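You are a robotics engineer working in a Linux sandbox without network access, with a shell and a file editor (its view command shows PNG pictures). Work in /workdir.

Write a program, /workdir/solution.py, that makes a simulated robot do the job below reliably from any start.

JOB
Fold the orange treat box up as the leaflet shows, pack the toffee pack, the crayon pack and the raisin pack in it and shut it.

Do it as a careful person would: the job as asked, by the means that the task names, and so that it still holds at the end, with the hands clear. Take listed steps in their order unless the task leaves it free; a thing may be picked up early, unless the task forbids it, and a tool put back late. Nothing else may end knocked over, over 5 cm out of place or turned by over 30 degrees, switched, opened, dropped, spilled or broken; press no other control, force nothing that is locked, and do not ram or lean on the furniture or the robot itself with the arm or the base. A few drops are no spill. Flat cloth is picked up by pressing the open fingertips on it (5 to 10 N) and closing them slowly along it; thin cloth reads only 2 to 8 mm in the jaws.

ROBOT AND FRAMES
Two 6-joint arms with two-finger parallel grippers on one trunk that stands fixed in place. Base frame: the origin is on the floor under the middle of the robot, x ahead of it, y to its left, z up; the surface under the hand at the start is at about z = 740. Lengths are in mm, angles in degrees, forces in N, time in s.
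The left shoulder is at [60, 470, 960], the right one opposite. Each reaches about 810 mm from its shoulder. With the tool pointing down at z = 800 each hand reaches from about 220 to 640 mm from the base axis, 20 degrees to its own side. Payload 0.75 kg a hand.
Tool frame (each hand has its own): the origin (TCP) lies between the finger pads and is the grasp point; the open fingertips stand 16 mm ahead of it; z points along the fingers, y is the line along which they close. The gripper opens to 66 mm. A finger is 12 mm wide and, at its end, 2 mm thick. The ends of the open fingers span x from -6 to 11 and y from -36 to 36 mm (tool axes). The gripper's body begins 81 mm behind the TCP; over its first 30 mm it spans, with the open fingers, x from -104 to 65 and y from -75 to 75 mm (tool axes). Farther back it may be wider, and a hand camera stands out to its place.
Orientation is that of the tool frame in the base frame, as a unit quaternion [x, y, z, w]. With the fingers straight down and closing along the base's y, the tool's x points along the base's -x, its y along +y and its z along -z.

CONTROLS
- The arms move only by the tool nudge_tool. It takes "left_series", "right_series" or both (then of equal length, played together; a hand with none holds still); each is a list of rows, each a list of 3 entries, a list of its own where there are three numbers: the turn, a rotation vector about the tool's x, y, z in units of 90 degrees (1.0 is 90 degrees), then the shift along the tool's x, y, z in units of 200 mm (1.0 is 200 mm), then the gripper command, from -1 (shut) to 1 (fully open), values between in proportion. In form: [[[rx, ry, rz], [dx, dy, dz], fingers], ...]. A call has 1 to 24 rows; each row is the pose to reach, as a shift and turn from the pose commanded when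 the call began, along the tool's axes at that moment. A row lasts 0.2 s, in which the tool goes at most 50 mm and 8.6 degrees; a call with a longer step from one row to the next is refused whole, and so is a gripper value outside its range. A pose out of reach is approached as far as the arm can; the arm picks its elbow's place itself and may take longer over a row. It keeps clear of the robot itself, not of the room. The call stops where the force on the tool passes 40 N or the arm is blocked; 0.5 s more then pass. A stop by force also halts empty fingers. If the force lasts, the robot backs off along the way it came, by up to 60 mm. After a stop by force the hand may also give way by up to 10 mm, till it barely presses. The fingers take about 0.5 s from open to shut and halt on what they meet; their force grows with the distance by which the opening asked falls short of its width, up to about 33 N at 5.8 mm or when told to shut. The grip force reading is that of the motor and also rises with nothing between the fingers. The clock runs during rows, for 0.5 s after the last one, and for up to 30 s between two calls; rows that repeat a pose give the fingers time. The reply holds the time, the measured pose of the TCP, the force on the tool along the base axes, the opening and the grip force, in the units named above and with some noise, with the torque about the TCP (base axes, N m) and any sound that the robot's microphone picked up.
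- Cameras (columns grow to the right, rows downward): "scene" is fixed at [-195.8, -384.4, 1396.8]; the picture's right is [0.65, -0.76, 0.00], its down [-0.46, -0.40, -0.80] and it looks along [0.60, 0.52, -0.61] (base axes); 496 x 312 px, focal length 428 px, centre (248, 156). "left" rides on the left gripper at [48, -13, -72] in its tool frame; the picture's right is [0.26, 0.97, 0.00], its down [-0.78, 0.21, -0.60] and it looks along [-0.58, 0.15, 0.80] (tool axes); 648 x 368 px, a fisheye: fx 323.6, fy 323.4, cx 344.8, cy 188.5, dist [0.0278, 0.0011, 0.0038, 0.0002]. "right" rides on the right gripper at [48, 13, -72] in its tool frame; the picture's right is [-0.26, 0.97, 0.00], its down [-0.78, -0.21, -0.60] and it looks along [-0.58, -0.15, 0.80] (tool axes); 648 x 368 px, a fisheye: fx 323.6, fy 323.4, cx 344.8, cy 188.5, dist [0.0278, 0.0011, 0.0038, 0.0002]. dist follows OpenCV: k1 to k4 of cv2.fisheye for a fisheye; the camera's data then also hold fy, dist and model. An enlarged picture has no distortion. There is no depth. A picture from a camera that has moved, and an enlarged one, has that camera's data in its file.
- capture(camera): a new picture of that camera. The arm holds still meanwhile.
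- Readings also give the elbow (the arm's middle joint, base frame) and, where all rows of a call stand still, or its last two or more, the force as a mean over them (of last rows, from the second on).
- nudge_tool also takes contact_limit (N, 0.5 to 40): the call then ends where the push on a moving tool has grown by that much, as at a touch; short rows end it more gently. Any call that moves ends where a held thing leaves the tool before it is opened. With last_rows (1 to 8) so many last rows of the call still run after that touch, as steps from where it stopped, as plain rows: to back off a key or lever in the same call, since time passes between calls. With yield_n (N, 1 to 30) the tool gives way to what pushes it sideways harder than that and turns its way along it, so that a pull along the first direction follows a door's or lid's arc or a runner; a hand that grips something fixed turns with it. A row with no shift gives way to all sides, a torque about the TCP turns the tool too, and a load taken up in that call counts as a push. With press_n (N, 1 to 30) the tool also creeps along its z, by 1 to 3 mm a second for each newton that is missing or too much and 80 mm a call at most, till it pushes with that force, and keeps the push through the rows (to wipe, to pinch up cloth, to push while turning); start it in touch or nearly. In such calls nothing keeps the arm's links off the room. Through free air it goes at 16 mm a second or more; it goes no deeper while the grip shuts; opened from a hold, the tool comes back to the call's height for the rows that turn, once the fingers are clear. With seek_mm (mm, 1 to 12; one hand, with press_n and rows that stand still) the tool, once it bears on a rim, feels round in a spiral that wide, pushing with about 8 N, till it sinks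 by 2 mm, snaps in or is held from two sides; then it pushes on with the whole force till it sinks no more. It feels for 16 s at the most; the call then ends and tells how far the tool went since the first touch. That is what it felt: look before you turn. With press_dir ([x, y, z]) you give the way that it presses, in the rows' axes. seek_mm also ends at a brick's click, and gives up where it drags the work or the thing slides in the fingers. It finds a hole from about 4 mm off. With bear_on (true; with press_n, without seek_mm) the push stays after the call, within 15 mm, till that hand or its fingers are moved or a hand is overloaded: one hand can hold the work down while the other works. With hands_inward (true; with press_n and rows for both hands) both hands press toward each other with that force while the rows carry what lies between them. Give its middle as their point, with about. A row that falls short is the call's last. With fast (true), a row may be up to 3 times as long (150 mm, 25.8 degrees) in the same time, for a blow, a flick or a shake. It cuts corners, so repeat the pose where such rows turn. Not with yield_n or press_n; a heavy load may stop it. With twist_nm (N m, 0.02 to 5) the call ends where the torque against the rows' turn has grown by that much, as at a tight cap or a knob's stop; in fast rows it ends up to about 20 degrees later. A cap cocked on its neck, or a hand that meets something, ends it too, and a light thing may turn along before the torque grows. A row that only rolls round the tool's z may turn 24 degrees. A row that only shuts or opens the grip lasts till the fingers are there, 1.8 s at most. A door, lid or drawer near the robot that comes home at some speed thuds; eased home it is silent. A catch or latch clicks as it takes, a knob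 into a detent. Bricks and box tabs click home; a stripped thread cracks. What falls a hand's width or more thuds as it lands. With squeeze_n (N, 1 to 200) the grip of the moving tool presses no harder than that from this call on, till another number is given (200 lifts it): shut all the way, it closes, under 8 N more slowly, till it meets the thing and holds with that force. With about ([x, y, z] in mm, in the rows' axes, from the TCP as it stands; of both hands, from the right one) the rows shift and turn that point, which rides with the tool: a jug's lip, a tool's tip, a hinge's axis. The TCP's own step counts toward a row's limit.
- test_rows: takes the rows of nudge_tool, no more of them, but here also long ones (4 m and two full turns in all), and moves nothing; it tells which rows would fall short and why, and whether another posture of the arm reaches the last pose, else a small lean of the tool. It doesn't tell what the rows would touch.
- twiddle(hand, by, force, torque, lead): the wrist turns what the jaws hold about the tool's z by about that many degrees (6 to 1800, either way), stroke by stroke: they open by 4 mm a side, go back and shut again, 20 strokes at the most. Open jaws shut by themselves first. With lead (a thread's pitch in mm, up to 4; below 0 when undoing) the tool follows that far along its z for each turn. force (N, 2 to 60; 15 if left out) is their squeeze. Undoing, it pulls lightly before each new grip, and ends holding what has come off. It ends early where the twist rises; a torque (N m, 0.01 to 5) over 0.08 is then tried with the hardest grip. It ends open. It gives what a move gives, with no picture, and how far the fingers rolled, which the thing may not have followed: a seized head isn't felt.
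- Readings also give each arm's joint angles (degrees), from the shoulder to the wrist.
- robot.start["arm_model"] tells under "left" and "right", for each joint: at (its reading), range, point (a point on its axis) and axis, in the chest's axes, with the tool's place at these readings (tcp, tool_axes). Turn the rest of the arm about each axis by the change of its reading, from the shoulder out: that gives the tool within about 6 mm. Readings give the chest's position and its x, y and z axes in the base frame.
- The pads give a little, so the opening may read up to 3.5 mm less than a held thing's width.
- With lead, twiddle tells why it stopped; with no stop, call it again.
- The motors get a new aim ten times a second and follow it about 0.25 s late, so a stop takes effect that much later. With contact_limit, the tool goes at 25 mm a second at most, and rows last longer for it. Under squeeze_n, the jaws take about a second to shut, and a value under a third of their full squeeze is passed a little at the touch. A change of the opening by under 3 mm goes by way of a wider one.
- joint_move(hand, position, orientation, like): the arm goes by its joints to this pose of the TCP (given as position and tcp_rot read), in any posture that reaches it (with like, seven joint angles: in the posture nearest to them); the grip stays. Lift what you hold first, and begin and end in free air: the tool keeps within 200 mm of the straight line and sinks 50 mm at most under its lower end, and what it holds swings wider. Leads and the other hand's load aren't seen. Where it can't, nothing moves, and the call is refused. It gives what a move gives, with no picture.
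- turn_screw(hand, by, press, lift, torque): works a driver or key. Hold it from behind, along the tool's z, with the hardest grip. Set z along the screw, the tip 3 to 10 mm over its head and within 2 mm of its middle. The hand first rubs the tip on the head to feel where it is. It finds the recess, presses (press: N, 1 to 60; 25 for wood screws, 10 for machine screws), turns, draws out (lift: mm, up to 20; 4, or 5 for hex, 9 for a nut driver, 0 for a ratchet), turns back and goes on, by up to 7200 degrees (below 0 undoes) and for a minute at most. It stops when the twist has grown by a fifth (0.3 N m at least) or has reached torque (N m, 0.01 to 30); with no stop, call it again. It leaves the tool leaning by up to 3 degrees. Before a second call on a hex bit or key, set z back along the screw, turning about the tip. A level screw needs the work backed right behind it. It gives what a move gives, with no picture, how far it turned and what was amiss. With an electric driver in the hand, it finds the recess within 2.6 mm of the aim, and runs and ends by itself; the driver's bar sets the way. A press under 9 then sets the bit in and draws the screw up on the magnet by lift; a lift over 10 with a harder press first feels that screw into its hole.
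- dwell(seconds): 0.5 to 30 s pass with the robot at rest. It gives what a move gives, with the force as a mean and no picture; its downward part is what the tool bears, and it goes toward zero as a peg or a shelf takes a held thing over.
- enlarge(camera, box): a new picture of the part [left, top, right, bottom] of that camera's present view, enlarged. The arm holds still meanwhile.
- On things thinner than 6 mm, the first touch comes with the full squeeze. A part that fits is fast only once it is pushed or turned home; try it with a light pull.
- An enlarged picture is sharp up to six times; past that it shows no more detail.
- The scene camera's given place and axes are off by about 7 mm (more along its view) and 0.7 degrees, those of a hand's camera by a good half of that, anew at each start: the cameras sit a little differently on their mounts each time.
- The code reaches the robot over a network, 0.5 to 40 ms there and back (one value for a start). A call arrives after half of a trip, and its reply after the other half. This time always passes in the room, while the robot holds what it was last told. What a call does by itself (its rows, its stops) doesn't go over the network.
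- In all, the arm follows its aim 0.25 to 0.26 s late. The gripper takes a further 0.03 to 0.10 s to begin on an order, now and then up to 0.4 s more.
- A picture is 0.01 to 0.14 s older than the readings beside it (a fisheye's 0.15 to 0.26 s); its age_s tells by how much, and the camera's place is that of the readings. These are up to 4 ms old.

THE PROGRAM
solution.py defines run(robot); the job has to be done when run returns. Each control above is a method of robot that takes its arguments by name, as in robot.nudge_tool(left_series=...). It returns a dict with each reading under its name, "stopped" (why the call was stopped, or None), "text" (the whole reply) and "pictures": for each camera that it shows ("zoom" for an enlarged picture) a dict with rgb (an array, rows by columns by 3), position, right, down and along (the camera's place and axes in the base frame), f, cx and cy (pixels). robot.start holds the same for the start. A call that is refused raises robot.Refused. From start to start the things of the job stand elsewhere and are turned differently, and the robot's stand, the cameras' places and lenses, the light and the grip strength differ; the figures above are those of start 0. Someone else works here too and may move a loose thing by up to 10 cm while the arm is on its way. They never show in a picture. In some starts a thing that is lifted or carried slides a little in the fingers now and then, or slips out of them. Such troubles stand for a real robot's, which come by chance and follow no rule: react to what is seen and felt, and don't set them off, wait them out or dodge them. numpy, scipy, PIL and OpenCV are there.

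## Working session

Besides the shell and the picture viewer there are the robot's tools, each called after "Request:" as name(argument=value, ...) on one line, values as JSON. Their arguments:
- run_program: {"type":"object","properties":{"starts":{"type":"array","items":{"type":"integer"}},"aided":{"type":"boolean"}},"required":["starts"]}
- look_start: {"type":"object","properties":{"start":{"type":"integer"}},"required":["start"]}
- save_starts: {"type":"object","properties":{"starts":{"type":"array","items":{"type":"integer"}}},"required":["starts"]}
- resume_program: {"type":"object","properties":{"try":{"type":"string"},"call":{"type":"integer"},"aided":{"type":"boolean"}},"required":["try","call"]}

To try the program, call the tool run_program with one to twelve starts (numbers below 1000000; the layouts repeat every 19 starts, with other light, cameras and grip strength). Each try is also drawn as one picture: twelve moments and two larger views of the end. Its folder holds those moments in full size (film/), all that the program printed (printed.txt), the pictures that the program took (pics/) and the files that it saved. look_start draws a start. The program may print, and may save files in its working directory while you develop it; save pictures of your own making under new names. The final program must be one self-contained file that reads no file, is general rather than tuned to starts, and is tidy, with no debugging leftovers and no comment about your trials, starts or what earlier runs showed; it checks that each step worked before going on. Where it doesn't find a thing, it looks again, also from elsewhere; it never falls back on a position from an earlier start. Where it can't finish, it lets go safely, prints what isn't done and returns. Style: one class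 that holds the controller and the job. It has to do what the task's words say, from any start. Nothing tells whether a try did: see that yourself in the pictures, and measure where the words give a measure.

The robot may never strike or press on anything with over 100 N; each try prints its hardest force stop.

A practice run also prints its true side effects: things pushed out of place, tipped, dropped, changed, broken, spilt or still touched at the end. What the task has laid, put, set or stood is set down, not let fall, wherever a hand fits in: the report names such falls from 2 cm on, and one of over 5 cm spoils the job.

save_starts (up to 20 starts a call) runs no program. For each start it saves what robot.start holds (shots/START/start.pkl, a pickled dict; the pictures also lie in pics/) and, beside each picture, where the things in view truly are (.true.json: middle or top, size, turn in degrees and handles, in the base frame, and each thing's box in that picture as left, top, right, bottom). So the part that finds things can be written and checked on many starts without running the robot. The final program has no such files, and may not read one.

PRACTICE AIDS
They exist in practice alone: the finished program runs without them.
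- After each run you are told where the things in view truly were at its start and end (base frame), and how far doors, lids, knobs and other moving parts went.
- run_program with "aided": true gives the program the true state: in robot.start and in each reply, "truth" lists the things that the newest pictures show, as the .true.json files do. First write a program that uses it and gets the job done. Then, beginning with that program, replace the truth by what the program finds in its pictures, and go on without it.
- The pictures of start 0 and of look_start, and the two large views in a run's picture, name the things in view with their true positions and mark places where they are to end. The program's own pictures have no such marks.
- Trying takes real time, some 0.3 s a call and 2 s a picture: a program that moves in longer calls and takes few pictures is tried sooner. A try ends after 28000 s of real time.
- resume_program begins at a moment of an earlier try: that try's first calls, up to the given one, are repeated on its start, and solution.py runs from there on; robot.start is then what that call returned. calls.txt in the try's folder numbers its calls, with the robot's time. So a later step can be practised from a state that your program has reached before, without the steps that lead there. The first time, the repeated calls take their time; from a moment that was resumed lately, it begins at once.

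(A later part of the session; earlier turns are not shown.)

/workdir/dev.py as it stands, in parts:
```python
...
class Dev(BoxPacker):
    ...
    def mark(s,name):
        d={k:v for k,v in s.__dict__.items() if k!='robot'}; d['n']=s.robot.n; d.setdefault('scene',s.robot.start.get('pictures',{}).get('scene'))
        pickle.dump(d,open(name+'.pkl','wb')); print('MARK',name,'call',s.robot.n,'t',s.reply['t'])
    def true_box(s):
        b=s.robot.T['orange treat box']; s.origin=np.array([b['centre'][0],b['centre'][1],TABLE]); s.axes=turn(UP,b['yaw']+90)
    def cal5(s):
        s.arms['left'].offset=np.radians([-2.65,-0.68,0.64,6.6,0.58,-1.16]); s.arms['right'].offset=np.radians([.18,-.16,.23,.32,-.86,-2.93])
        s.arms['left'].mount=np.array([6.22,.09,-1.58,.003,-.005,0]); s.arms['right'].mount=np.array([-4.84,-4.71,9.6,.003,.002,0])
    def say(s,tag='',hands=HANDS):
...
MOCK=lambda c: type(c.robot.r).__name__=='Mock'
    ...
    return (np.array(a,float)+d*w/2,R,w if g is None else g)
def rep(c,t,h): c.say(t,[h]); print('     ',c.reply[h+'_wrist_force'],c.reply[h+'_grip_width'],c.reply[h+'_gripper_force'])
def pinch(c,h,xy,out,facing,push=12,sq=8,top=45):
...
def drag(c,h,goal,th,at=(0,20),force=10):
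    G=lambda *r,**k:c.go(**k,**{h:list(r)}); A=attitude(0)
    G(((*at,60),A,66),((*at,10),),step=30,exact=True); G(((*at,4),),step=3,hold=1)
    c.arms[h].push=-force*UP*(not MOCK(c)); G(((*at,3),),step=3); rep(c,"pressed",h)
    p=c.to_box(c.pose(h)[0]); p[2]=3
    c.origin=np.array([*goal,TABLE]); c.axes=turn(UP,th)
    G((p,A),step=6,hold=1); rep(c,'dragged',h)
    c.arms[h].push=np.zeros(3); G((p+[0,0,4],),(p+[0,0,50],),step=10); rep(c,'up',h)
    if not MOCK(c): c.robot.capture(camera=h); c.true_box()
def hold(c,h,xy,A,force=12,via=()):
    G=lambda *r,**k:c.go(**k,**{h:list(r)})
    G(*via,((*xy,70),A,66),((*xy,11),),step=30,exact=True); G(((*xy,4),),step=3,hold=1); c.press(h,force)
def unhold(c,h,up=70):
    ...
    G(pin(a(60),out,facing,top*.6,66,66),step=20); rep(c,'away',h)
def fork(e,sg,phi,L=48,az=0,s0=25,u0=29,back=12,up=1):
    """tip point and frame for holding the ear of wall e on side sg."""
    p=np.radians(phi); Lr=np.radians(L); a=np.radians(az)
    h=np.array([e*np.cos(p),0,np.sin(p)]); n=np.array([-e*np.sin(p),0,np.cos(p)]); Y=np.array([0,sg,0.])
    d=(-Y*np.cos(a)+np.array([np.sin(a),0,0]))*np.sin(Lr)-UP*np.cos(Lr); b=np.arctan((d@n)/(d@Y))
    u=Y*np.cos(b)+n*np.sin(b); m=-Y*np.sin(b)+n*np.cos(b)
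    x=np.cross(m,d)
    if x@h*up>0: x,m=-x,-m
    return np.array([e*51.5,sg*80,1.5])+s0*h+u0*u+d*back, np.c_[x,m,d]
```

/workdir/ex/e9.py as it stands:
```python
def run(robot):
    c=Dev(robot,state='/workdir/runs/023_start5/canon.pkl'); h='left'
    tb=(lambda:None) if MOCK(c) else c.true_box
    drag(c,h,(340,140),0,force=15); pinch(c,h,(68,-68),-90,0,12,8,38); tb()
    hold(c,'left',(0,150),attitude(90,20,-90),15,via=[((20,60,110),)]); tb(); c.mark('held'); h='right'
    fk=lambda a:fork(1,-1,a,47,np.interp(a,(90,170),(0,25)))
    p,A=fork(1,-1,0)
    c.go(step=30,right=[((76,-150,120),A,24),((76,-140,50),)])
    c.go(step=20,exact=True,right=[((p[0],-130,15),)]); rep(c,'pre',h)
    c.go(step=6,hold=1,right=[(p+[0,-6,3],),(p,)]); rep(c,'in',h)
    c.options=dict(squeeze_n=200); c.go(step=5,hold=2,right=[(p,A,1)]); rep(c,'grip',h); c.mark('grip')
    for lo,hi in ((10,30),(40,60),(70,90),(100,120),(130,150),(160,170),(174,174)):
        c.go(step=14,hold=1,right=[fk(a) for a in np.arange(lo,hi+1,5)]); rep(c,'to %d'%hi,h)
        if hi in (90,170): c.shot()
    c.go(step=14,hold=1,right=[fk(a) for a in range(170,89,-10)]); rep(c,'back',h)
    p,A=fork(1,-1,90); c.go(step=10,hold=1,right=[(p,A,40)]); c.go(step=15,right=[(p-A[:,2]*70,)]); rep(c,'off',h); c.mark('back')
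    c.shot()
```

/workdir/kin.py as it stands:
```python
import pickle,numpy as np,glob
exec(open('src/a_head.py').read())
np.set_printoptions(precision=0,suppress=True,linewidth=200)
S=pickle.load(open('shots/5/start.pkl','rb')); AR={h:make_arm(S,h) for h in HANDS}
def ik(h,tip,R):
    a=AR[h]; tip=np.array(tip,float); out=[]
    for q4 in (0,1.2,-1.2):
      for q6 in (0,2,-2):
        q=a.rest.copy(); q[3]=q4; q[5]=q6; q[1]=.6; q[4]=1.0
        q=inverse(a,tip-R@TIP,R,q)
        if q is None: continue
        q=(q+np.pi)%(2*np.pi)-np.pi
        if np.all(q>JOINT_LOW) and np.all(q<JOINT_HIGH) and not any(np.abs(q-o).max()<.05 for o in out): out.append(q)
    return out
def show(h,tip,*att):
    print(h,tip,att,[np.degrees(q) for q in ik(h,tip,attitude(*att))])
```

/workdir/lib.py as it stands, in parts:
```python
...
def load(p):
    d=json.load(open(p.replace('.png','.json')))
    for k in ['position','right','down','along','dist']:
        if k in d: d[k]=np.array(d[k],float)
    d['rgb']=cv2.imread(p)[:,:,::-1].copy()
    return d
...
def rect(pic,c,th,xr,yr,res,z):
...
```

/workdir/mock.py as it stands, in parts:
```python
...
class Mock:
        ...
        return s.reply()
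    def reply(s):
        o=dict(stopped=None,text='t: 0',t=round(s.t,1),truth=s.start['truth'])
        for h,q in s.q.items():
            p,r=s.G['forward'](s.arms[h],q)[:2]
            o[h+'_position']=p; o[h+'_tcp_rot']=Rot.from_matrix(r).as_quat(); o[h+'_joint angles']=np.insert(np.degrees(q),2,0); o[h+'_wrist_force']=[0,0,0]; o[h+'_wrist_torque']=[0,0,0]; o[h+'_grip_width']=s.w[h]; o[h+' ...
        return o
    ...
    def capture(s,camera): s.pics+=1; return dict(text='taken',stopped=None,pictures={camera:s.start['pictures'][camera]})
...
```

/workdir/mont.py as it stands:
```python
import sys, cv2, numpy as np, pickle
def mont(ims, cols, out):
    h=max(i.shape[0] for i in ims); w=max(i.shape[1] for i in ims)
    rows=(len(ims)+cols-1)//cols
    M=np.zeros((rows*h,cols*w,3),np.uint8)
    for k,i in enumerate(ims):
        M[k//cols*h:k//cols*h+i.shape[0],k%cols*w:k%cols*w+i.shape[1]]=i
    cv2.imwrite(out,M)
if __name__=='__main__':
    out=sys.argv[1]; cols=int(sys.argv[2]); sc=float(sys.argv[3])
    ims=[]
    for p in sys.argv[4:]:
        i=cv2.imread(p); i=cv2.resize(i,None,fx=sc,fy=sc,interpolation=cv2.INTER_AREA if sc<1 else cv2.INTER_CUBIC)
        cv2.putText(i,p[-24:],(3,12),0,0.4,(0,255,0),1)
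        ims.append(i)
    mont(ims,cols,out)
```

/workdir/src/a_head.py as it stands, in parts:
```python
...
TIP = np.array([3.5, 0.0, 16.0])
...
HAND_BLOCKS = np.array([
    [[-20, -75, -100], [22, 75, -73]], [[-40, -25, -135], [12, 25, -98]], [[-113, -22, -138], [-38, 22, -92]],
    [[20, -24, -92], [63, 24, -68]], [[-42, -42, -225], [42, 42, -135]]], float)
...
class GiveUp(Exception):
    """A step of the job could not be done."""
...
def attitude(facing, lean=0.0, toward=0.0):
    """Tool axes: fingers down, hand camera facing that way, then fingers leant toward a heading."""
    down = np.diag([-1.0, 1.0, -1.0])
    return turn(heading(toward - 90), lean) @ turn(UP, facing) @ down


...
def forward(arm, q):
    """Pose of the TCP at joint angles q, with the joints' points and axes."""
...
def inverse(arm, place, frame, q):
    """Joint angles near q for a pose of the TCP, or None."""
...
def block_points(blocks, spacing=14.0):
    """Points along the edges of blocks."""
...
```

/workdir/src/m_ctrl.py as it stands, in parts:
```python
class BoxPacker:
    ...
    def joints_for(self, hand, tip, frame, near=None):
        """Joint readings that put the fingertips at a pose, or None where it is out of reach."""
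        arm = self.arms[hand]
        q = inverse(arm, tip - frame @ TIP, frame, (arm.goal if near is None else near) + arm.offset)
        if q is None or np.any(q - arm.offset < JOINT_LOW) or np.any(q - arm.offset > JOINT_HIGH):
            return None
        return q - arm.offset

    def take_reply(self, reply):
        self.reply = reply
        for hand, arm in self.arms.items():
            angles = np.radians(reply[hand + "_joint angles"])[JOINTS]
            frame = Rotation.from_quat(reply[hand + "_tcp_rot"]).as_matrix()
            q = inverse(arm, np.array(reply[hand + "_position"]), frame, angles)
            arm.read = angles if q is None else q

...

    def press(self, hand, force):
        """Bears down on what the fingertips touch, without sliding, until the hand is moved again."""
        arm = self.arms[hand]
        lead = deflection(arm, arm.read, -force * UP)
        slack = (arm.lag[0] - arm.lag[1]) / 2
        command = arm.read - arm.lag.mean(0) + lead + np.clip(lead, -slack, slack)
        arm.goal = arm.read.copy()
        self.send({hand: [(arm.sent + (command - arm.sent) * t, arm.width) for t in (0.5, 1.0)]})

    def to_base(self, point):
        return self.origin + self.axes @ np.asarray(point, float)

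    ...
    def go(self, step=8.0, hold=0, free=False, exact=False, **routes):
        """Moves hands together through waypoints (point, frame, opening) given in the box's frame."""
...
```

```bash
cd /workdir; python3 - <<'E'
from kin import *
src=open('dev.py').read(); exec(src[src.index('def fork'):])
for az in (-25,0,25,40):
    for phi in (120,150,170):
        p,A=fork(1,-1,phi,47,az); P=block_points(HAND_BLOCKS)@A.T+p-A@TIP
        print(az,phi,[np.degrees(q) for q in ik('right',p+[340,140,740],A)],P[:,2].min().round())
E
grep -n "buck" mock.py
```

```text
-25 120 [array([  43.,   58.,   62.,   56.,   57., -133.])] 36.0
-25 150 [array([  45.,   56.,   66.,   57.,   55., -156.])] 34.0
-25 170 [array([  45.,   56.,   69.,   59.,   53., -172.])] 24.0
0 120 [array([  47.,   49.,   84.,   75.,   31., -143.])] 33.0
0 150 [array([  49.,   48.,   86., -103.,  -30.,    7.])] 26.0
0 170 [array([ 50.,  48.,  88.,  80.,  29., 168.]), array([  50.,   48.,   88., -100.,  -29.,  -12.])] 22.0
25 120 [array([ 55.,  45.,  94., -52.,  -9.,   3.])] 30.0
25 150 [array([ 56.,  44.,  95., -50.,  -9., -38.]), array([ 56.,  44.,  95., 130.,   9., 142.])] 24.0
25 170 [array([ 57.,  45.,  95., -43.,  -9., -63.]), array([ 57.,  45.,  95., 137.,   9., 117.])] 21.0
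40 120 [array([  61.,   45.,   95., -128.,   10.,   93.])] 27.0
40 150 [array([  61.,   45.,   94., -123.,   10.,   40.]), array([  61.,   45.,   94.,   57.,  -10., -140.])] 25.0
40 170 [array([  62.,   45.,   94., -122.,   10.,   18.]), array([  62.,   45.,   94.,   58.,  -10., -162.])] 22.0
18:        n=len(kw[H[0]+'_series']); assert 1<=n<=24; gaps=[]; low=plat=buck=999
29:                F=J[4]+np.linspace(0,1,8)[:,None]*(J[2]-J[4]); buck=min(buck,np.maximum(430-P[:,1],P[:,2]-885).min(),np.maximum(430-F[:,1],F[:,2]-885).min()-35)
32:        if min(low,plat,buck)<12: print('   ROOM call',s.calls+1,'table %.0f platform %.0f bucket %.0f'%(low,plat,buck))
```

```bash
cd /workdir; python3 - <<'E'
s=open('src/m_ctrl.py').read()
s=s.replace('''    def press(self''','''    def swing(self, hand, point, frame, like):
        """Goes by the joints, through free air, to a pose of the box's frame in the posture nearest to `like`."""
        arm = self.arms[hand]
        q = self.joints_for(hand, self.to_base(point), self.axes @ frame, np.radians(like))
        if q is None:
            raise GiveUp("the %s hand cannot reach %s" % (hand, np.round(self.to_base(point))))
        place, axes = forward(arm, q)[:2]
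        self.take_reply(self.robot.joint_move(
            hand=hand, position=place.tolist(), orientation=Rotation.from_matrix(axes).as_quat().tolist(),
            like=np.insert(np.degrees(q), 2, 0).tolist()))
        arm.sent, arm.goal, arm.lead = q, q.copy(), np.zeros(6)

    def press(self''')
open('src/m_ctrl.py','w').write(s)
m=open('mock.py').read()
m=m.replace("    def reply(s):","""    def joint_move(s,hand,position,orientation,like):
        s.c[hand]=np.radians(np.delete(like,2)); s.q[hand]=s.c[hand].copy(); s.t+=3; s.calls+=1; return s.reply()
    def reply(s):""")
open('mock.py','w').write(m)
d=open('dev.py').read()
d=d.replace("def hold(c,h,xy,A,force=12,via=()):","def hold(c,h,xy,A,force=12,via=(),w=66):").replace("G(*via,((*xy,70),A,66)","G(*via,((*xy,70),A,w)")
open('dev.py','w').write(d)
e=open('ex/e9.py').read()
e=e.replace("attitude(90,20,-90),15,via=[((20,60,110),)])","attitude(0,22,-90),15,via=[((20,60,110),)],w=0)")
e=e.replace("np.interp(a,(90,170),(0,25))","0").replace("p,A=fork(1,-1,0)","p,A=fk(0)").replace("p,A=fork(1,-1,90)","p,A=fk(90)")
e=e.replace("c.go(step=30,right=[((76,-150,120),A,24),((76,-140,50),)])","c.swing('right',(76,-200,200),A,(44,40,76,-109,-34,168)); c.say('swung'); print(c.reply['right_joint angles']); c.go(step=30,right=[((76,-140,50),A,24)])")
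open('ex/e9.py','w').write(e)
E
./b ex/e9.py; python3 mock.py 5 | grep -v '^  *\[\| e\['
```

```text
MARK held call 24 t 22.6Traceback (most recent call last):
  File "/workdir/mock.py", line 50, in <module>
    G['run'](m)
    ~~~~~~~~^^^
  File "/workdir/solution.py", line 415, in run
    c.swing('right',(76,-200,200),A,(44,40,76,-109,-34,168)); c.say('swung'); print(c.reply['right_joint angles']); c.go(step=30,right=[((76,-140,50),A,24)])
    ~~~~~~~^^^^^^^^^^^^^^^^^^^^^^^^^^^^^^^^^^^^^^^^^^^^^^^^^
  File "/workdir/solution.py", line 265, in swing
    raise GiveUp("the %s hand cannot reach %s" % (hand, np.round(self.to_base(point))))
<run_path>.GiveUp: the right hand cannot reach [416. -60. 940.]
```

```bash
cd /workdir; python3 - <<'E'
from kin import *
src=open('dev.py').read(); exec(src[src.index('def fork'):])
a=AR['right']
for az in (0,10):
  p,A=fork(1,-1,0,47,az)
  for t in ((76,-200,200),(76,-140,120),(76,-140,50),(76,-93,13)):
    q=inverse(a,np.array(t)+[340,140,740]-A@TIP,A,np.radians([44,40,76,-109,-34,168])); print(az,t,np.degrees(q))
E
```

```text
0 (76, -200, 200) [  35.   22.   93. -126.  -48.  183.]
0 (76, -140, 120) [  41.   36.   87. -120.  -40.  178.]
0 (76, -140, 50) [  41.   44.   87. -110.  -36.  165.]
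0 (76, -93, 13) [  45.   54.   76. -111.  -34.  170.]
10 (76, -200, 200) [  37.   19.   99. -126.  -38.  183.]
10 (76, -140, 120) [  43.   33.   93. -117.  -29.  176.]
10 (76, -140, 50) [  43.   41.   93. -100.  -26.  158.]
10 (76, -93, 13) [  47.   51.   82. -102.  -24.  163.]
```

```bash
cd /workdir; sed -i "s/c.swing('right',(76,-200,200)/c.swing('right',(76,-180,85)/; s/fork(1,-1,a,47,0)/fork(1,-1,a,47,np.interp(a,(0,90),(12,0)))/" ex/e9.py; ./b ex/e9.py; python3 mock.py 5 | grep -v '^  *\[\| e\['
```

```text
MARK held call 24 t 22.6
[  39.9   32.7    0.   101.3 -101.5  -26.4  159.2]
MARK grip call 29 t 31.0
MARK back call 41 t 49.8
mock ok t=50 calls=31 pics=3
left [ 22.  11.  52.  -8.  26. -25.] [ 54.  59. 132.  53.  76.  53.]
right [  42.   37.   82. -107.  -33.  -12.] [ 50.  51.  98. -92. -21. 165.]
```

Request:
resume_program(try="runs/023_start5", call=8, aided=true)

```text
start 5: the program ran to its end; ended at 72 s after 44 calls; force stops 0; side effects: treat box left inner is still touched; picture: runs/026_start5/film.png
truly, at the start (base frame, mm): orange treat box middle [399.0, 89.0, 741.0], turned -88.0 degrees; toffee pack middle [337.0, -168.0, 749.0], turned -99.0 degrees; orange treat box inside top [403.0, 89.0, 743.0], turned -88.0 degrees; crayon pack middle [540.0, -110.0, 748.0], turned -93.0 degrees; raisin pack middle [519.0, -186.0, 749.0], turned -90.0 degrees; orange treat box back wall middle [475.0, 91.0, 741.0], turned to -0.0 degrees (shut 90.0, open 0.0); orange treat box front wall middle [323.0, 86.0, 741.0], turned to 0.0 degrees (shut 90.0, open 0.0); orange treat box left outer wall middle [395.0, 197.0, 741.0], turned to -0.0 degrees (shut 90.0, open 0.0); orange treat box left back ear middle [470.0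, 193.0, 741.0], turned to 0.0 degrees (shut 90.0, open 0.0); orange treat box left front ear middle [321.0, 188.0, 741.0], turned to -0.0 degrees (shut 90.0, open 0.0); orange treat box left wall top middle [394.0, 224.0, 741.0], turned to -0.0 degrees (shut 90.0, open 0.0); orange treat box right outer wall middle [403.0, -19.0, 741.0], turned to -0.0 degrees (shut 90.0, open 0.0); orange treat box left inner wall middle [393.0, 251.0, 741.0], turned to 0.0 degrees (shut 90.0, open 0.0); orange treat box right back ear middle [477.0, -11.0, 741.0], turned to 0.0 degrees (shut 90.0, open 0.0); orange treat box right front ear middle [328.0, -16.0, 741.0], turned to -0.0 degrees (shut 90.0, open 0.0); orange treat box lid middle [549.0, 94.0, 741.0], turned to -0.0 degrees (shut 90.0, open 0.0)
truly, at the end (base frame, mm): orange treat box middle [349.0, 148.0, 742.0], turned -93.0 degrees; toffee pack middle [337.0, -168.0, 749.0], turned -99.0 degrees; orange treat box inside top [353.0, 148.0, 743.0], turned -93.0 degrees; crayon pack middle [540.0, -110.0, 748.0], turned -93.0 degrees; raisin pack middle [519.0, -186.0, 749.0], turned -90.0 degrees; orange treat box left inner wall middle [358.0, 311.0, 741.0], turned to 1.1 degrees (shut 90.0, open 0.0); orange treat box left wall top middle [356.0, 284.0, 741.0], turned to -0.9 degrees (shut 90.0, open 0.0); handle tip middle [358.0, 343.0, 746.0], turned -147.0 degrees; orange treat box left outer wall middle [355.0, 256.0, 742.0], turned to -0.0 degrees (shut 90.0, open 0.0); orange treat box left back ear middle [412.0, 247.0, 764.0], turned to -6.7 degrees (shut 90.0, open 0.0); orange treat box right back ear middle [403.0, 44.0, 764.0], turned to -10.6 degrees (shut 90.0, open 0.0); orange treat box right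 lid wing middle [412.0, 55.0, 840.0], turned to 0.2 degrees (shut 90.0, open 0.0); handle tip middle [359.0, 390.0, 746.0], turned 0.0 degrees; orange treat box right inner wall middle [341.0, -14.0, 742.0], turned to 0.0 degrees (shut 90.0, open 0.0); orange treat box right wall top middle [342.0, 13.0, 742.0], turned to 0.1 degrees (shut 90.0, open 0.0); orange treat box left front ear middle [280.0, 254.0, 742.0], turned to 0.8 degrees (shut 90.0, open 0.0)
truly, parts that move: orange treat box back wall turns from 90 (shut) to 0 (open) degrees: -0 at the start, -0 to 0.1 on the way, 0 at the end; orange treat box front wall turns from 90 (shut) to 0 (open) degrees: 0 at the start, 0 to 0.2 on the way, 0.2 at the end; orange treat box left outer wall turns from 90 (shut) to 0 (open) degrees: -0 at the start, -11 to 0.8 on the way, -0 at the end; orange treat box left back ear turns from 90 (shut) to 0 (open) degrees: 0 at the start, -18.7 to 0.4 on the way, -6.7 at the end; orange treat box left front ear turns from 90 (shut) to 0 (open) degrees: -0 at the start, -0 to 0.9 on the way, 0.8 at the end; orange treat box left wall top turns from 90 (shut) to 0 (open) degrees: -0 at the start, -1.1 to 3 on the way, -0.9 at the end; orange treat box right outer wall turns from 90 (shut) to 0 (open) degrees: -0 at the start, -0 to 3.1 on the way, 1 at the end; orange treat box left inner wall turns from 90 (shut) to 0 (open) degrees: 0 at the start, 0 to 5.6 on the way, 1.1 at the end
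11 pressed L[ 0.4 20.7  4. ] e[0.4 0.7 1. ] box[0. 0. 1.] 0 t0 
      [2.8, -3.9, 19.4] 65.9 0.0
12 dragged L[ 1.6 19.3  4. ] e[ 1.2 -1.3  1. ] box[ 7. -7.  1.] 1 t0 
      [4.4, -6.1, 7.0] 65.6 0.2
13 up L[ 2.9 22.  53.8] e[2.5 1.3 0.8] box[ 6. -6.  1.] 1 t0 
      [-0.4, 0.5, -1.4] 65.9 0.0
22 squeeze L[ 67.2 -98.3   2.7] e[-0.8 -1.8  0.5] box[0. 0. 2.] 0 t0 
      [5.9, -9.7, 8.6] 59.2 8.2
23 tilted L[ 65.1 -79.6  16.4] e[-2.9  9.7 -5.3] box[ 5. 11.  2.] -4 t0 rbe=12
      [1.6, -0.9, 0.6] 39.7 0.2
25 away L[ 65.4 -96.2  66.8] e[-2.6  2.2 -5.9] box[ 5. 13.  1.] -4 t0 rbe=12
      [-3.0, 4.3, -1.1] 65.6 0.0
MARK held call 31 t 41.0
32 swung L[  0.3 149.6   4. ] e[-0.1  0.9 -0.7] R[  72.3 -181.9   66.9] e[ -3.7  -1.9 -18.1] box[0. 0. 2.] 0 t0 rbe=12 lt=-1 li=1
[41.1, 34.3, 0.0, 101.8, -99.1, -23.3, 159.8]
37 pre R[  77.1 -130.9   11.4] e[-1.2 -0.9 -3.6] box[-0.  1.  2.] 0 t0 rbe=12 lt=-1 li=1
      [-2.1, -1.1, -1.7] 24.3 0.0
38 in R[ 82.4 -95.5  10.7] e[ 4.1 -3.1 -2.6] box[-0.  1.  2.] 0 t0 rbe=21 lt=-1 li=1
      [-3.2, -8.0, 8.8] 24.0 0.0
39 grip R[ 79.8 -91.4  13.8] e[1.4 1.  0.5] box[-1.  1.  2.] 0 t0 rbe=43 lt=-1 li=1
      [2.8, 0.2, -2.3] 1.9 33.4
MARK grip call 39 t 52.5
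40 to 30 R[ 69.2 -93.8  21.3] e[ 4.4 -0.7 -1.2] box[-5.  1.  3.] -2 t1 lfe=1 rbe=41 lo=1 lt=-1 li=1
      [6.9, 5.9, -1.7] 4.2 32.9
41 to 60 R[ 58.6 -96.6  24.8] e[5.7 0.3 3. ] box[-6.  1.  2.] -2 t0 rbe=36 lt=-1 li=1
      [4.3, 5.2, 1.6] 7.7 32.8
42 to 90 R[ 51.5 -97.6  24.1] e[0.  2.6 5.8] box[-2.  2.  1.] 0 t0 rbe=-1 lt=-1 li=1
      [-7.1, -8.2, 13.3] 2.2 32.5
44 to 120 R[ 48.2 -95.6  24.7] e[-1.4  1.9  3.6] box[-2.  3.  5.] 0 t3 rbe=-25 lo=-11 lt=3 li=6 ro=3
      [0.2, 2.9, 3.2] 2.2 33.0
45 to 150 R[ 40.5 -93.1  24.9] e[1.5 0.7 3.3] box[-1.  3.  5.] 0 t3 lbe=-3 rbe=-36 lo=-11 lt=3 li=6 ro=3
      [4.9, 6.5, -0.2] 3.2 32.7
46 to 170 R[ 38.5 -92.6  24. ] e[ 8.2 -0.   7. ] box[-1.  3.  5.] 0 t3 lbe=-13 rbe=-37 lo=-11 lt=3 li=5 ro=3
      [2.7, -0.9, 12.4] 5.8 33.6
48 to 174 R[ 37.9 -91.9  23.6] e[9.3 0.6 8.1] box[-1.  3.  5.] 0 t3 lbe=-19 rbe=-38 lo=-11 lt=3 li=5 ro=3
      [0.4, -3.4, 12.6] 6.1 32.8
49 back R[ 49.9 -95.8  22.9] e[-1.6  4.4  4.6] box[-2.  2.  1.] 0 t0 lbe=-7 lt=-1 li=1 ro=1
      [-2.1, 2.8, 7.6] 1.9 33.1
51 off R[  50.2 -151.6   60.4] e[-1.3 -0.2 -5.6] box[-2.  2.  2.] 0 t0 lfe=1 lbe=-7 rbe=-11 lt=-1 li=1
      [3.5, 3.0, -2.0] 39.7 0.1
MARK back call 51 t 71.8
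```

```bash
cd /workdir; rm -f v/a.png; ls runs/026_start5/pics; python3 mont.py v/a.png 3 0.9 runs/026_start5/pics/*zoom.png runs/026_start5/film/{07,09,10}*.png
```

```text
011_left.json
011_left.png
018_left.json
018_left.png
054_zoom.json
054_zoom.png
059_zoom.json
059_zoom.png
065_zoom.json
065_zoom.png
```

View /workdir/v/a.png

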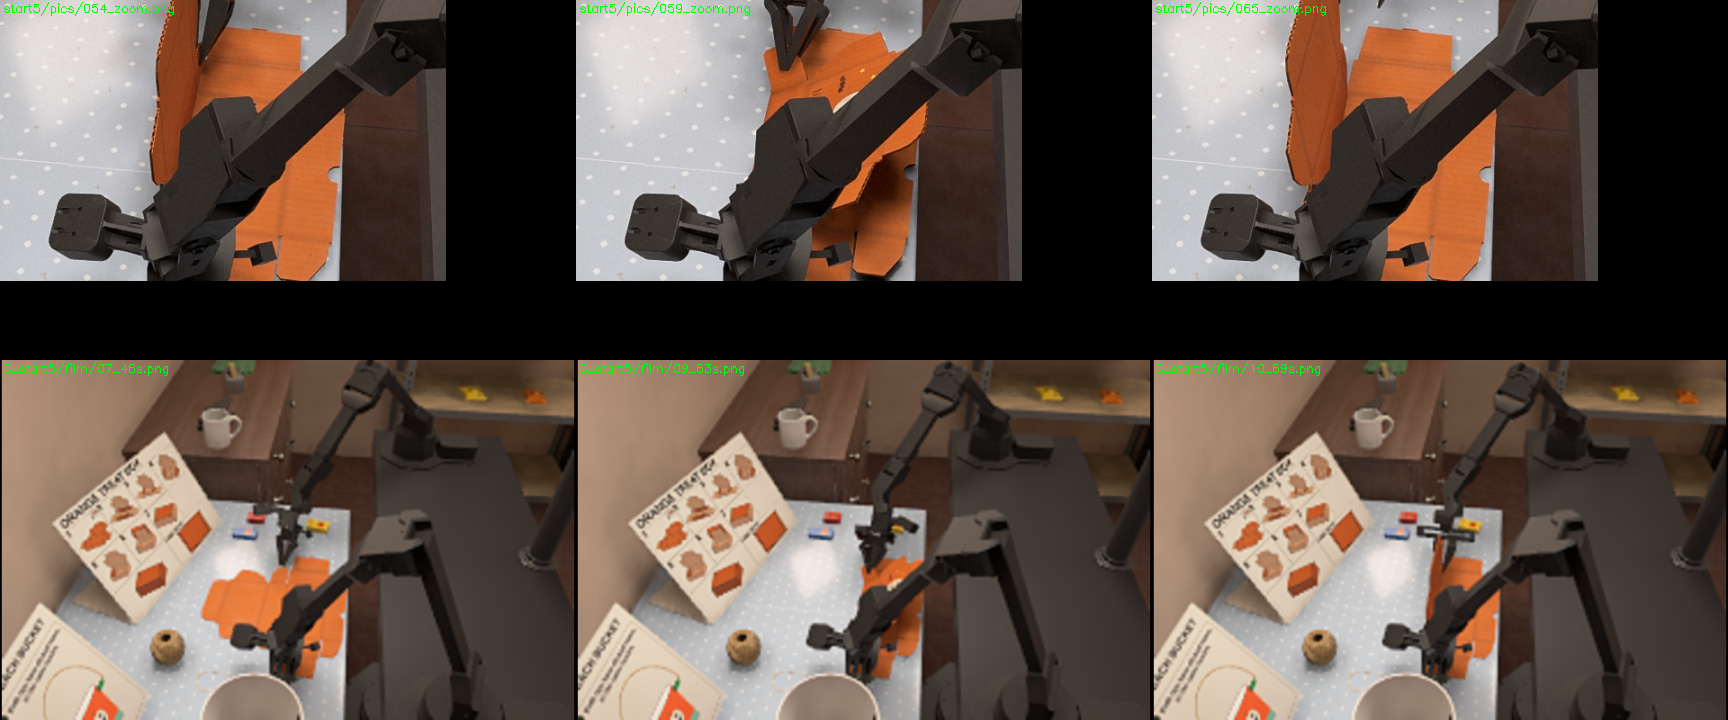

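```bash
cd /workdir
python3 - <<'E'
d=open('dev.py').read()
d=d.replace("    if not MOCK(c): c.robot.capture(camera=h); c.true_box()","    if not MOCK(c): c.true_box()")
d=d.replace("def rep(c,t,h): c.say(t,[h]); print('     ',c.reply[h+'_wrist_force'],c.reply[h+'_grip_width'],c.reply[h+'_gripper_force'])","def rep(c,t,h): c.say(t+' F%s w%.1f'%(np.round(c.reply[h+'_wrist_force']).astype(int),c.reply[h+'_grip_width']),[h])")
open('dev.py','w').write(d)
E
cat > ex/e10.py <<'E'
def run(robot):
    c=Dev(robot); c.cal5(); c.true_box(); h='left'
    tb=(lambda:None) if MOCK(c) else c.true_box
    print(sorted(t['name'][16:] for t in robot.start['truth']))
    drag(c,h,(345,130),0,force=15)
    pinch(c,h,(70,68),90,0,12,8,38); tb()
    pinch(c,h,(-70,68),90,0,12,8,38); tb()
    p,A=fork(1,1,0,47)
    c.swing(h,(76,150,110),A,(13,38,114,-104,-48,129))
    hold(c,'right',(0,-122),attitude(0,40,90),15,via=[((0,-150,150),)],w=0); tb(); c.mark('held')
    for e in (1,-1):
        fk=lambda a:fork(e,1,a,47)
        p,A=fk(0)
        c.go(step=30,left=[((p[0],150,80),A,24)])
        c.go(step=20,exact=True,left=[((p[0],130,15),)]); rep(c,'pre',h)
        c.go(step=6,hold=1,left=[(p+[0,6,3],),(p,)]); rep(c,'in',h)
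        c.go(step=5,hold=2,left=[(p,A,1)]); rep(c,'grip',h); c.mark('grip%d'%e)
        for lo,hi in ((10,30),(40,60),(70,90),(100,120),(130,150),(160,170),(175,180)):
            c.go(step=14,hold=1,left=[fk(a) for a in np.arange(lo,hi+1,5)]); rep(c,'to %d'%hi,h); print('      ',c.reply['left_wrist_torque'])
        c.go(step=14,hold=1,left=[fk(a) for a in range(170,89,-10)]); rep(c,'back',h)
        p,A=fk(90); c.go(step=10,hold=1,left=[(p,A,40)]); c.go(step=15,left=[(p-A[:,2]*70,)]); rep(c,'off',h); c.mark('wall%d'%e)
        if e==1: c.go(step=30,left=[((0,160,90),fork(-1,1,90,47)[1]),((-40,160,90),fork(-1,1,45,47)[1])])
E
./b ex/e10.py; python3 mock.py 5 | grep -v '^  *\[\| e\['
```

```text
['', '', '', '', ' back wall', ' front wall', ' inside', ' left back ear', ' left front ear', ' left inner wall', ' left outer wall', ' left wall top', ' lid', ' right back ear', ' right front ear', ' right outer wall']
   ROOM call 25 table -5 platform 115 bucket 428
MARK held call 25 t 39.6
   ROOM call 26 table 76 platform 186 bucket 10
   ROOM call 27 table 14 platform 188 bucket -8
   ROOM call 28 table 12 platform 187 bucket -8
   ROOM call 29 table 12 platform 187 bucket 16
MARK grip1 call 29 t 45.4
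   ROOM call 30 table 24 platform 172 bucket 9
   ROOM call 31 table 32 platform 152 bucket 7
   ROOM call 32 table 20 platform 142 bucket 6
   ROOM call 33 table 28 platform 126 bucket 7
   ROOM call 34 table 30 platform 94 bucket 7
   ROOM call 36 table 10 platform 77 bucket 12
   ROOM call 37 table 22 platform 89 bucket 1
   ROOM call 38 table 25 platform 147 bucket 7
   ROOM call 39 table 45 platform 147 bucket 9
MARK wall1 call 39 t 64.4
   ROOM call 40 table 94 platform 75 bucket 9
   ROOM call 41 table 88 platform 48 bucket 8
   ROOM call 42 table 17 platform -15 bucket -11
   ROOM call 43 table 14 platform -17 bucket -9
   ROOM call 44 table 14 platform -17 bucket 9
MARK grip-1 call 44 t 73.5
   ROOM call 45 table 24 platform -10 bucket 9
   ROOM call 46 table 26 platform 24 bucket -1
   ROOM call 47 table 25 platform 42 bucket -2
   ROOM call 48 table 25 platform 45 bucket 5
   ROOM call 49 table 21 platform 57 bucket 1
   ROOM call 50 table 17 platform 71 bucket 4
   ROOM call 51 table 13 platform 80 bucket 9
   ROOM call 52 table 23 platform 38 bucket 2
   ROOM call 53 table 26 platform 39 bucket 5
   ROOM call 54 table 45 platform 43 bucket 7
MARK wall-1 call 54 t 92.3
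mock ok t=92 calls=54 pics=0
left [   8.    9.   68. -125.  -56.  -83.] [ 63.  53. 151.  -1.  87. 142.]
right [ 49.  15.  59.  -0.  26. -12.] [57. 46. 97. 73. 88. 57.]
```

```bash
cd /workdir; python3 - <<'E'
import json,numpy as np
for s in range(19):
    T=[]
    for c in ['scene','left','right']:
        for t in json.load(open(f'shots/{s}/pics/000_{c}.true.json'))['things']:
            k=(t['name'],tuple(t.get('centre',[0])))
            if k not in [(u['name'],tuple(u.get('centre',[0]))) for u in T]: T.append(t)
    b=[t for t in T if t['name']=='orange treat box'][0]
    print(s,'box',[int(v) for v in b['centre'][:2]],int(b['yaw']+90),'|',' '.join('%s%s%d'%(t['name'][:2],[int(v) for v in t['centre'][:2]],t.get('yaw',0)) for t in T if 'pack' in t['name']),'|',' '.join('%s%s'%(t['name'][:8],[int(v) for v in t['centre'][:2]]) for t in T if 'pack' not in t['name'] and 'orange' not in t['name']))
print([t for t in T if 'pack' not in t['name'] and 'orange' not in t['name']])
E
```

```text
0 box [400, 152] 28 | to[276, -139]-56 cr[388, -91]-65 ra[421, -159]-90 | mug[597, -330]
1 box [301, 156] 10 | to[288, -147]-65 cr[526, -20]-84 ra[424, -157]-95 | mug[597, -330]
2 box [371, 100] 9 | to[311, -162]-96 cr[408, -173]-83 ra[524, -33]-93 | 
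3 box [320, 91] 26 | to[257, -163]-57 cr[524, -23]-87 ra[493, -107]-101 | 
4 box [372, 101] -27 | to[262, -110]-96 cr[360, -141]-96 ra[453, -165]-65 | mug[597, -330]
5 box [399, 89] 2 | to[337, -168]-99 cr[540, -110]-93 ra[519, -186]-90 | 
6 box [328, 157] 12 | to[278, -51]-117 cr[499, -18]-91 ra[533, -128]-53 | 
7 box [365, 108] -19 | to[254, -112]-90 cr[421, -116]-88 ra[532, -90]-81 | 
8 box [352, 73] -30 | to[312, -162]-100 cr[414, -150]-97 ra[518, -164]-94 | mug[597, -330]
9 box [369, 139] -15 | to[252, -88]-97 cr[417, -76]-103 ra[502, -163]-93 | 
10 box [360, 168] -8 | to[399, -58]-65 cr[266, -131]-116 ra[449, -165]-70 | 
11 box [286, 144] 15 | to[308, -170]-78 cr[485, -4]-99 ra[398, -101]-114 | 
12 box [370, 160] -31 | to[265, -41]-109 cr[376, -33]-120 ra[449, -144]-105 | ball of [572, 298] mug[597, -330] tipped t[420, 416] handle t[309, 392]
13 box [300, 144] -26 | to[253, -137]-102 cr[499, -55]-62 ra[516, -132]-66 | 
14 box [356, 96] -20 | to[309, -141]-112 cr[405, -117]-81 ra[536, -151]-73 | mug[597, -330]
15 box [362, 140] 32 | to[264, -43]-58 cr[347, -158]-88 ra[516, -125]-96 | 
16 box [438, 126] 16 | to[367, -118]-93 cr[462, -114]-107 ra[552, -127]-109 | 
17 box [337, 163] 13 | to[303, -159]-89 cr[469, -44]-103 ra[549, -149]-64 | 
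18 box [406, 111] 26 | to[359, -102]-63 cr[472, -165]-81 ra[488, -102]-63 | mug[647, -330]
[{'name': 'mug', 'centre': [647.0, -330.0, 927.0], 'size': [116.0, 78.0, 95.0], 'yaw': -160.0, 'tilt': 0, 'foot_top_z': [880.0, 975.0], 'handles': [[597.0, -348.0, 935.0]], 'box': [173, 0, 218, 28]}]
```

```bash
cd /workdir; rm -f v/a.png; python3 - <<'E'
from lib import *
from mont import mont
ims=[]
for s in range(19):
    p=load(f'shots/{s}/pics/000_scene.png'); im,ok=rect(p,(0,0),0,(150,780),(-260,540),2.5,740); im=im[:,:,::-1].copy(); im[~ok]=0
    P=lambda x,y:(int((540-y)/2.5),int((780-x)/2.5))
    for x in (200,300,400,500,600,700): cv2.line(im,P(x,540),P(x,520),(0,255,0),1); cv2.line(im,P(x,-240),P(x,-260),(0,255,0),1)
    cv2.line(im,P(600,540),P(600,-260),(0,255,0),1); cv2.line(im,P(150,330),P(780,330),(255,0,0),1); cv2.line(im,P(250,540),P(250,-260),(0,255,0),1)
    cv2.putText(im,str(s),(3,15),0,.6,(0,255,255),2); ims.append(im)
mont(ims,5,'v/a.png')
E
```

```text
(no output)
```

View /workdir/v/a.png

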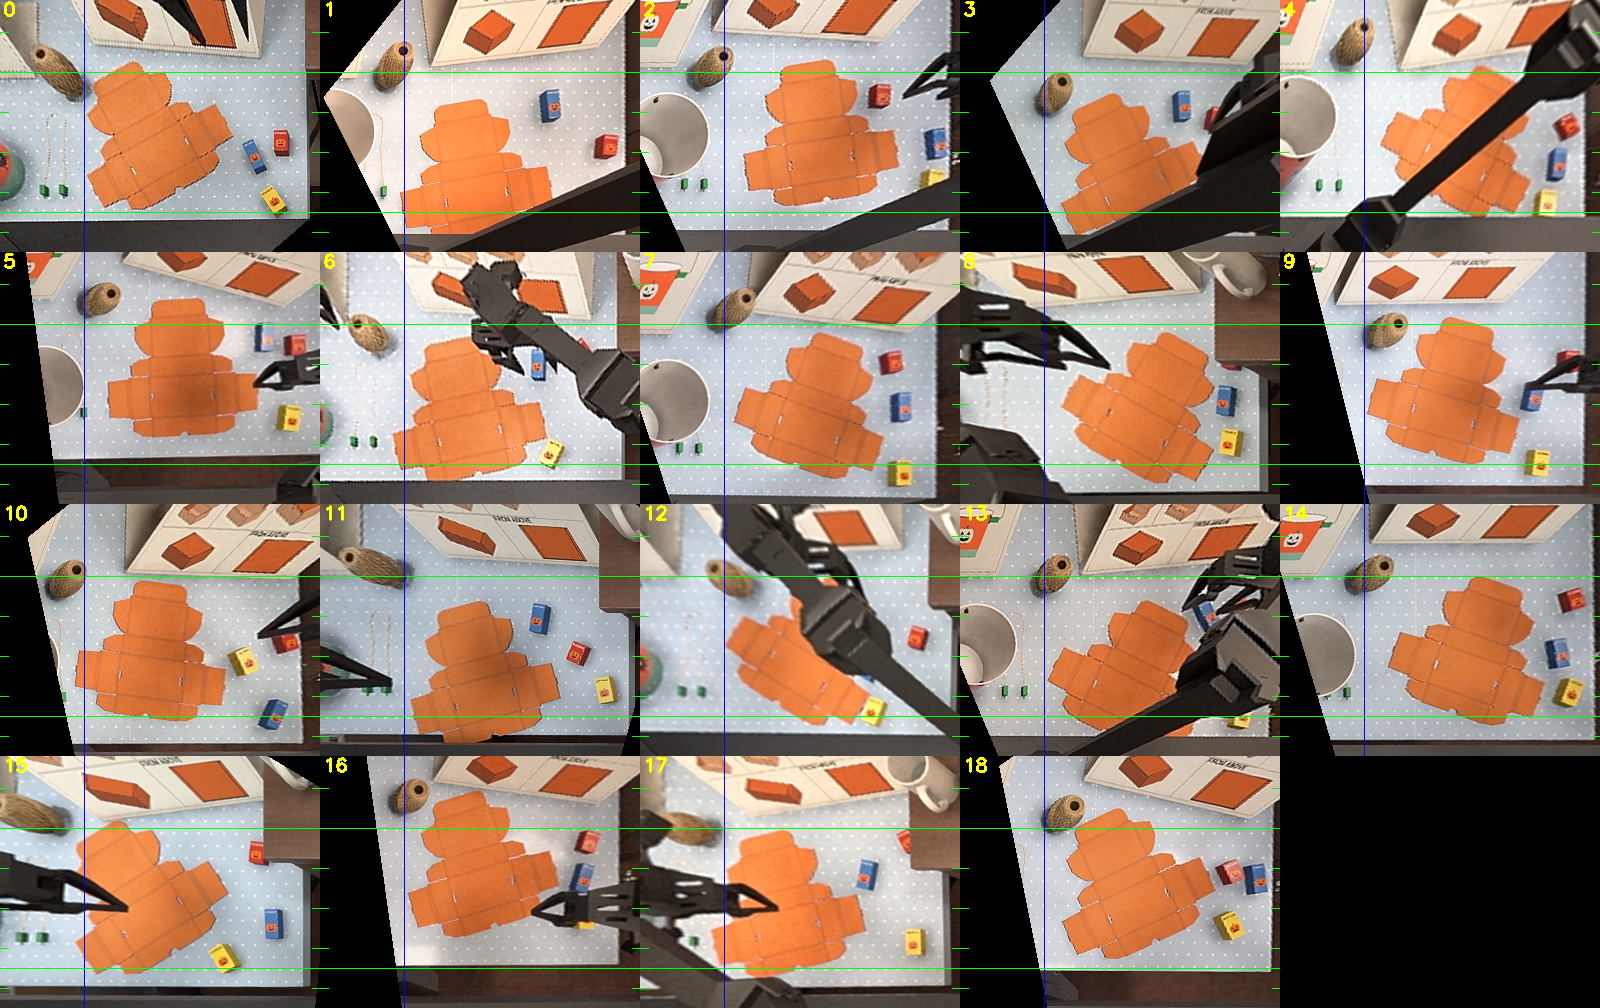

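```bash
cd /workdir; sed -i "s/(345,130),0,force=15/(340,128),0,force=15/; s/fk=lambda a:fork(e,1,a,47)/fk=lambda a:fork(e,1,a,45,np.interp(a,(0,60),(-15*(e<0),0)))/; s/,47)/,45)/g" ex/e10.py; sed -i "s/    print(sorted.*//; s/((p\[0\],130,15),)/((p[0]-35*A[0,2],130,15),)/; s/((p\[0\],150,80),A,24)/((p[0],130,80),A,24)/" ex/e10.py; ./b ex/e10.py; python3 mock.py 5 | grep -v '^  *\[\| e\['
```

```text
   ROOM call 25 table -4 platform 110 bucket 430
MARK held call 25 t 39.6
   ROOM call 27 table 18 platform 180 bucket -1
   ROOM call 28 table 17 platform 182 bucket -1
MARK grip1 call 29 t 45.4
   ROOM call 37 table 26 platform 84 bucket 8
MARK wall1 call 39 t 64.8
   ROOM call 40 table 98 platform 71 bucket 12
   ROOM call 41 table 84 platform 56 bucket 12
   ROOM call 42 table 18 platform 8 bucket -4
   ROOM call 43 table 17 platform 1 bucket 4
   ROOM call 44 table 17 platform 1 bucket 18
MARK grip-1 call 44 t 73.9
   ROOM call 45 table 27 platform 8 bucket 18
   ROOM call 46 table 31 platform 30 bucket 3
   ROOM call 47 table 28 platform 38 bucket 5
   ROOM call 49 table 26 platform 52 bucket 7
   ROOM call 50 table 21 platform 65 bucket 11
   ROOM call 52 table 27 platform 33 bucket 8
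MARK wall-1 call 54 t 93.3
mock ok t=93 calls=54 pics=0
left [   9.    8.   68. -125.  -54.  -61.] [ 64.  53. 146.  -1.  86. 145.]
right [ 50.  15.  61.  -0.  25. -13.] [57. 45. 98. 74. 88. 57.]
```

Request:
run_program(starts=[5], aided=true)

```text
start 5: the program crashed; ended at 59 s after 40 calls; force stops 1, the hardest at 40 N; side effects: treat box right side is still touched; picture: runs/027_start5/film.png
truly, at the start (base frame, mm): orange treat box middle [399.0, 89.0, 741.0], turned -88.0 degrees; toffee pack middle [337.0, -168.0, 749.0], turned -99.0 degrees; orange treat box inside top [403.0, 89.0, 743.0], turned -88.0 degrees; crayon pack middle [540.0, -110.0, 748.0], turned -93.0 degrees; raisin pack middle [519.0, -186.0, 749.0], turned -90.0 degrees; orange treat box back wall middle [475.0, 91.0, 741.0], turned to -0.0 degrees (shut 90.0, open 0.0); orange treat box front wall middle [323.0, 86.0, 741.0], turned to 0.0 degrees (shut 90.0, open 0.0); orange treat box left outer wall middle [395.0, 197.0, 741.0], turned to -0.0 degrees (shut 90.0, open 0.0); orange treat box left back ear middle [470.0, 193.0, 741.0], turned to 0.0 degrees (shut 90.0, open 0.0); orange treat box left front ear middle [321.0, 188.0, 741.0], turned to -0.0 degrees (shut 90.0, open 0.0); orange treat box left wall top middle [394.0, 224.0, 741.0], turned to -0.0 degrees (shut 90.0, open 0.0); orange treat box right outer wall middle [403.0, -19.0, 741.0], turned to -0.0 degrees (shut 90.0, open 0.0); orange treat box left inner wall middle [393.0, 251.0, 741.0], turned to 0.0 degrees (shut 90.0, open 0.0); orange treat box right back ear middle [477.0, -11.0, 741.0], turned to 0.0 degrees (shut 90.0, open 0.0); orange treat box right front ear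 middle [328.0, -16.0, 741.0], turned to -0.0 degrees (shut 90.0, open 0.0); orange treat box lid middle [549.0, 94.0, 741.0], turned to -0.0 degrees (shut 90.0, open 0.0)
truly, at the end (base frame, mm): orange treat box middle [358.0, 104.0, 742.0], turned -84.0 degrees; toffee pack middle [337.0, -168.0, 749.0], turned -99.0 degrees; orange treat box inside top [362.0, 105.0, 743.0], turned -84.0 degrees; crayon pack middle [540.0, -110.0, 748.0], turned -93.0 degrees; raisin pack middle [519.0, -186.0, 749.0], turned -90.0 degrees; orange treat box right wall top middle [372.0, -31.0, 742.0], turned to 1.1 degrees (shut 90.0, open 0.0); orange treat box left back ear middle [421.0, 213.0, 749.0], turned to 18.7 degrees (shut 90.0, open 0.0); orange treat box right outer wall middle [369.0, -3.0, 741.0], turned to -0.1 degrees (shut 90.0, open 0.0); orange treat box right inner wall middle [375.0, -58.0, 742.0], turned to 0.0 degrees (shut 90.0, open 0.0); orange treat box left lid wing middle [499.0, 209.0, 742.0], turned to 0.3 degrees (shut 90.0, open 0.0); orange treat box right back ear middle [443.0, 11.0, 742.0], turned to 0.3 degrees (shut 90.0, open 0.0); orange treat box right front ear middle [294.0, -5.0, 742.0], turned to 0.0 degrees (shut 90.0, open 0.0); orange treat box left outer wall middle [346.0, 212.0, 742.0], turned to 0.0 degrees (shut 90.0, open 0.0); orange treat box left wall top middle [343.0, 239.0, 742.0], turned to -0.0 degrees (shut 90.0, open 0.0); orange treat box left inner wall middle [340.0, 266.0, 742.0], turned to -0.0 degrees (shut 90.0, open 0.0); orange treat box back wall middle [433.0, 112.0, 742.0], turned to -0.0 degrees (shut 90.0, open 0.0)
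truly, parts that move: orange treat box back wall turns from 90 (shut) to 0 (open) degrees: -0 at the start, -0.1 to 0.1 on the way, -0 at the end; orange treat box front wall turns from 90 (shut) to 0 (open) degrees: 0 at the start, 0 to 0.2 on the way, 0.1 at the end; orange treat box left outer wall turns from 90 (shut) to 0 (open) degrees: -0 at the start, -0 to 0.1 on the way, 0 at the end; orange treat box left back ear turns from 90 (shut) to 0 (open) degrees: 0 at the start, 0 to 45.4 on the way, 18.7 at the end; orange treat box left front ear turns from 90 (shut) to 0 (open) degrees: -0 at the start, -0 to 47.1 on the way, 19.8 at the end; orange treat box left wall top turns from 90 (shut) to 0 (open) degrees: -0 at the start, -0 to -0 on the way, -0 at the end; orange treat box right outer wall turns from 90 (shut) to 0 (open) degrees: -0 at the start, -0.2 to 0.3 on the way, -0.1 at the end; orange treat box left inner wall turns from 90 (shut) to 0 (open) degrees: 0 at the start, 0 to 0 on the way, -0 at the end
4 pressed F[ 1 -4 22] w65.6 L[-0.3 19.8  3.9] e[-0.3 -0.2  0.9] box[0. 0. 1.] 0 t0 
5 dragged F[ 5 -5  8] w65.6 L[ 2.2 21.2  4.1] e[2.5 1.5 1.1] box[14. -8.  1.] 1 t0 
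6 up F[-1  1 -3] w65.9 L[ 0.2 17.4 54.7] e[ 0.5 -2.4  1.7] box[13. -8.  1.] 1 t0 
13 squeeze F[-2  4 14] w57.3 L[70.6 98.2  3. ] e[0.6 1.7 0.8] box[0. 0. 2.] 0 t0 
14 tilted F[ 0 11 22] w53.8 L[70.5 86.  20.3] e[ 0.5 -3.3 -1.3] box[ 3. -8.  2.] 3 t0 lbe=45
16 away F[ 4 -4 -1] w65.9 L[69.8 98.9 71.9] e[-0.2  0.5 -0.9] box[ 4. -9.  2.] 2 t0 lbe=19
24 squeeze F[-2  6 18] w59.2 L[-68.4  99.8   2.6] e[1.6 3.3 0.3] box[0. 1. 2.] -0 t0 lbe=19
25 tilted F[-1 12 24] w53.1 L[-68.   87.7  21. ] e[ 2.  -1.6 -0.6] box[ 2. -0.  2.] 2 t0 lfe=47 lbe=19
27 away F[ 2 -4  0] w65.9 L[-67.  96.  75.] e[ 3.  -2.4  2.2] box[ 3. -3.  2.] 2 t0 lfe=20 lbe=19
MARK held call 34 t 50.9
39 pre F[-2  0 -1] w24.6 L[ 75.9 130.9  13.7] e[-0.6  0.9 -1.3] box[-0. -1.  1.] -0 t0 lbe=19 rt=1
   ! 40 stops so far: 1, the hardest at 40 N | stopped in row 8 (left hand): the force on the tool passed its limit at 40 N (the readings are from after the stop); the commanded pose is now the measured one
Traceback (most recent call last):
  File "solution.py", line 423, in run
    c.go(step=6,hold=1,left=[(p+[0,6,3],),(p,)]); rep(c,'in',h)
    ~~~~^^^^^^^^^^^^^^^^^^^^^^^^^^^^^^^^^^^^^^^^
  File "solution.py", line 296, in go
    self.follow(paths, hold=max(hold, int(exact)), free=free or exact)
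    ~~~~~~~~~~~^^^^^^^^^^^^^^^^^^^^^^^^^^^^^^^^^^^^^^^^^^^^^^^^^^^^^^^
  File "solution.py", line 225, in follow
    self.send(tracks)
    ~~~~~~~~~^^^^^^^^
  File "solution.py", line 206, in send
    raise GiveUp("a move was cut short: %s" % (self.reply["stopped"] or "out of reach"))
<run_path>.GiveUp: a move was cut short: stopped in row 8 (left hand): the force on the tool passed its limit at 40 N (the readings are from after the stop); the commanded pose is now the measured one
```

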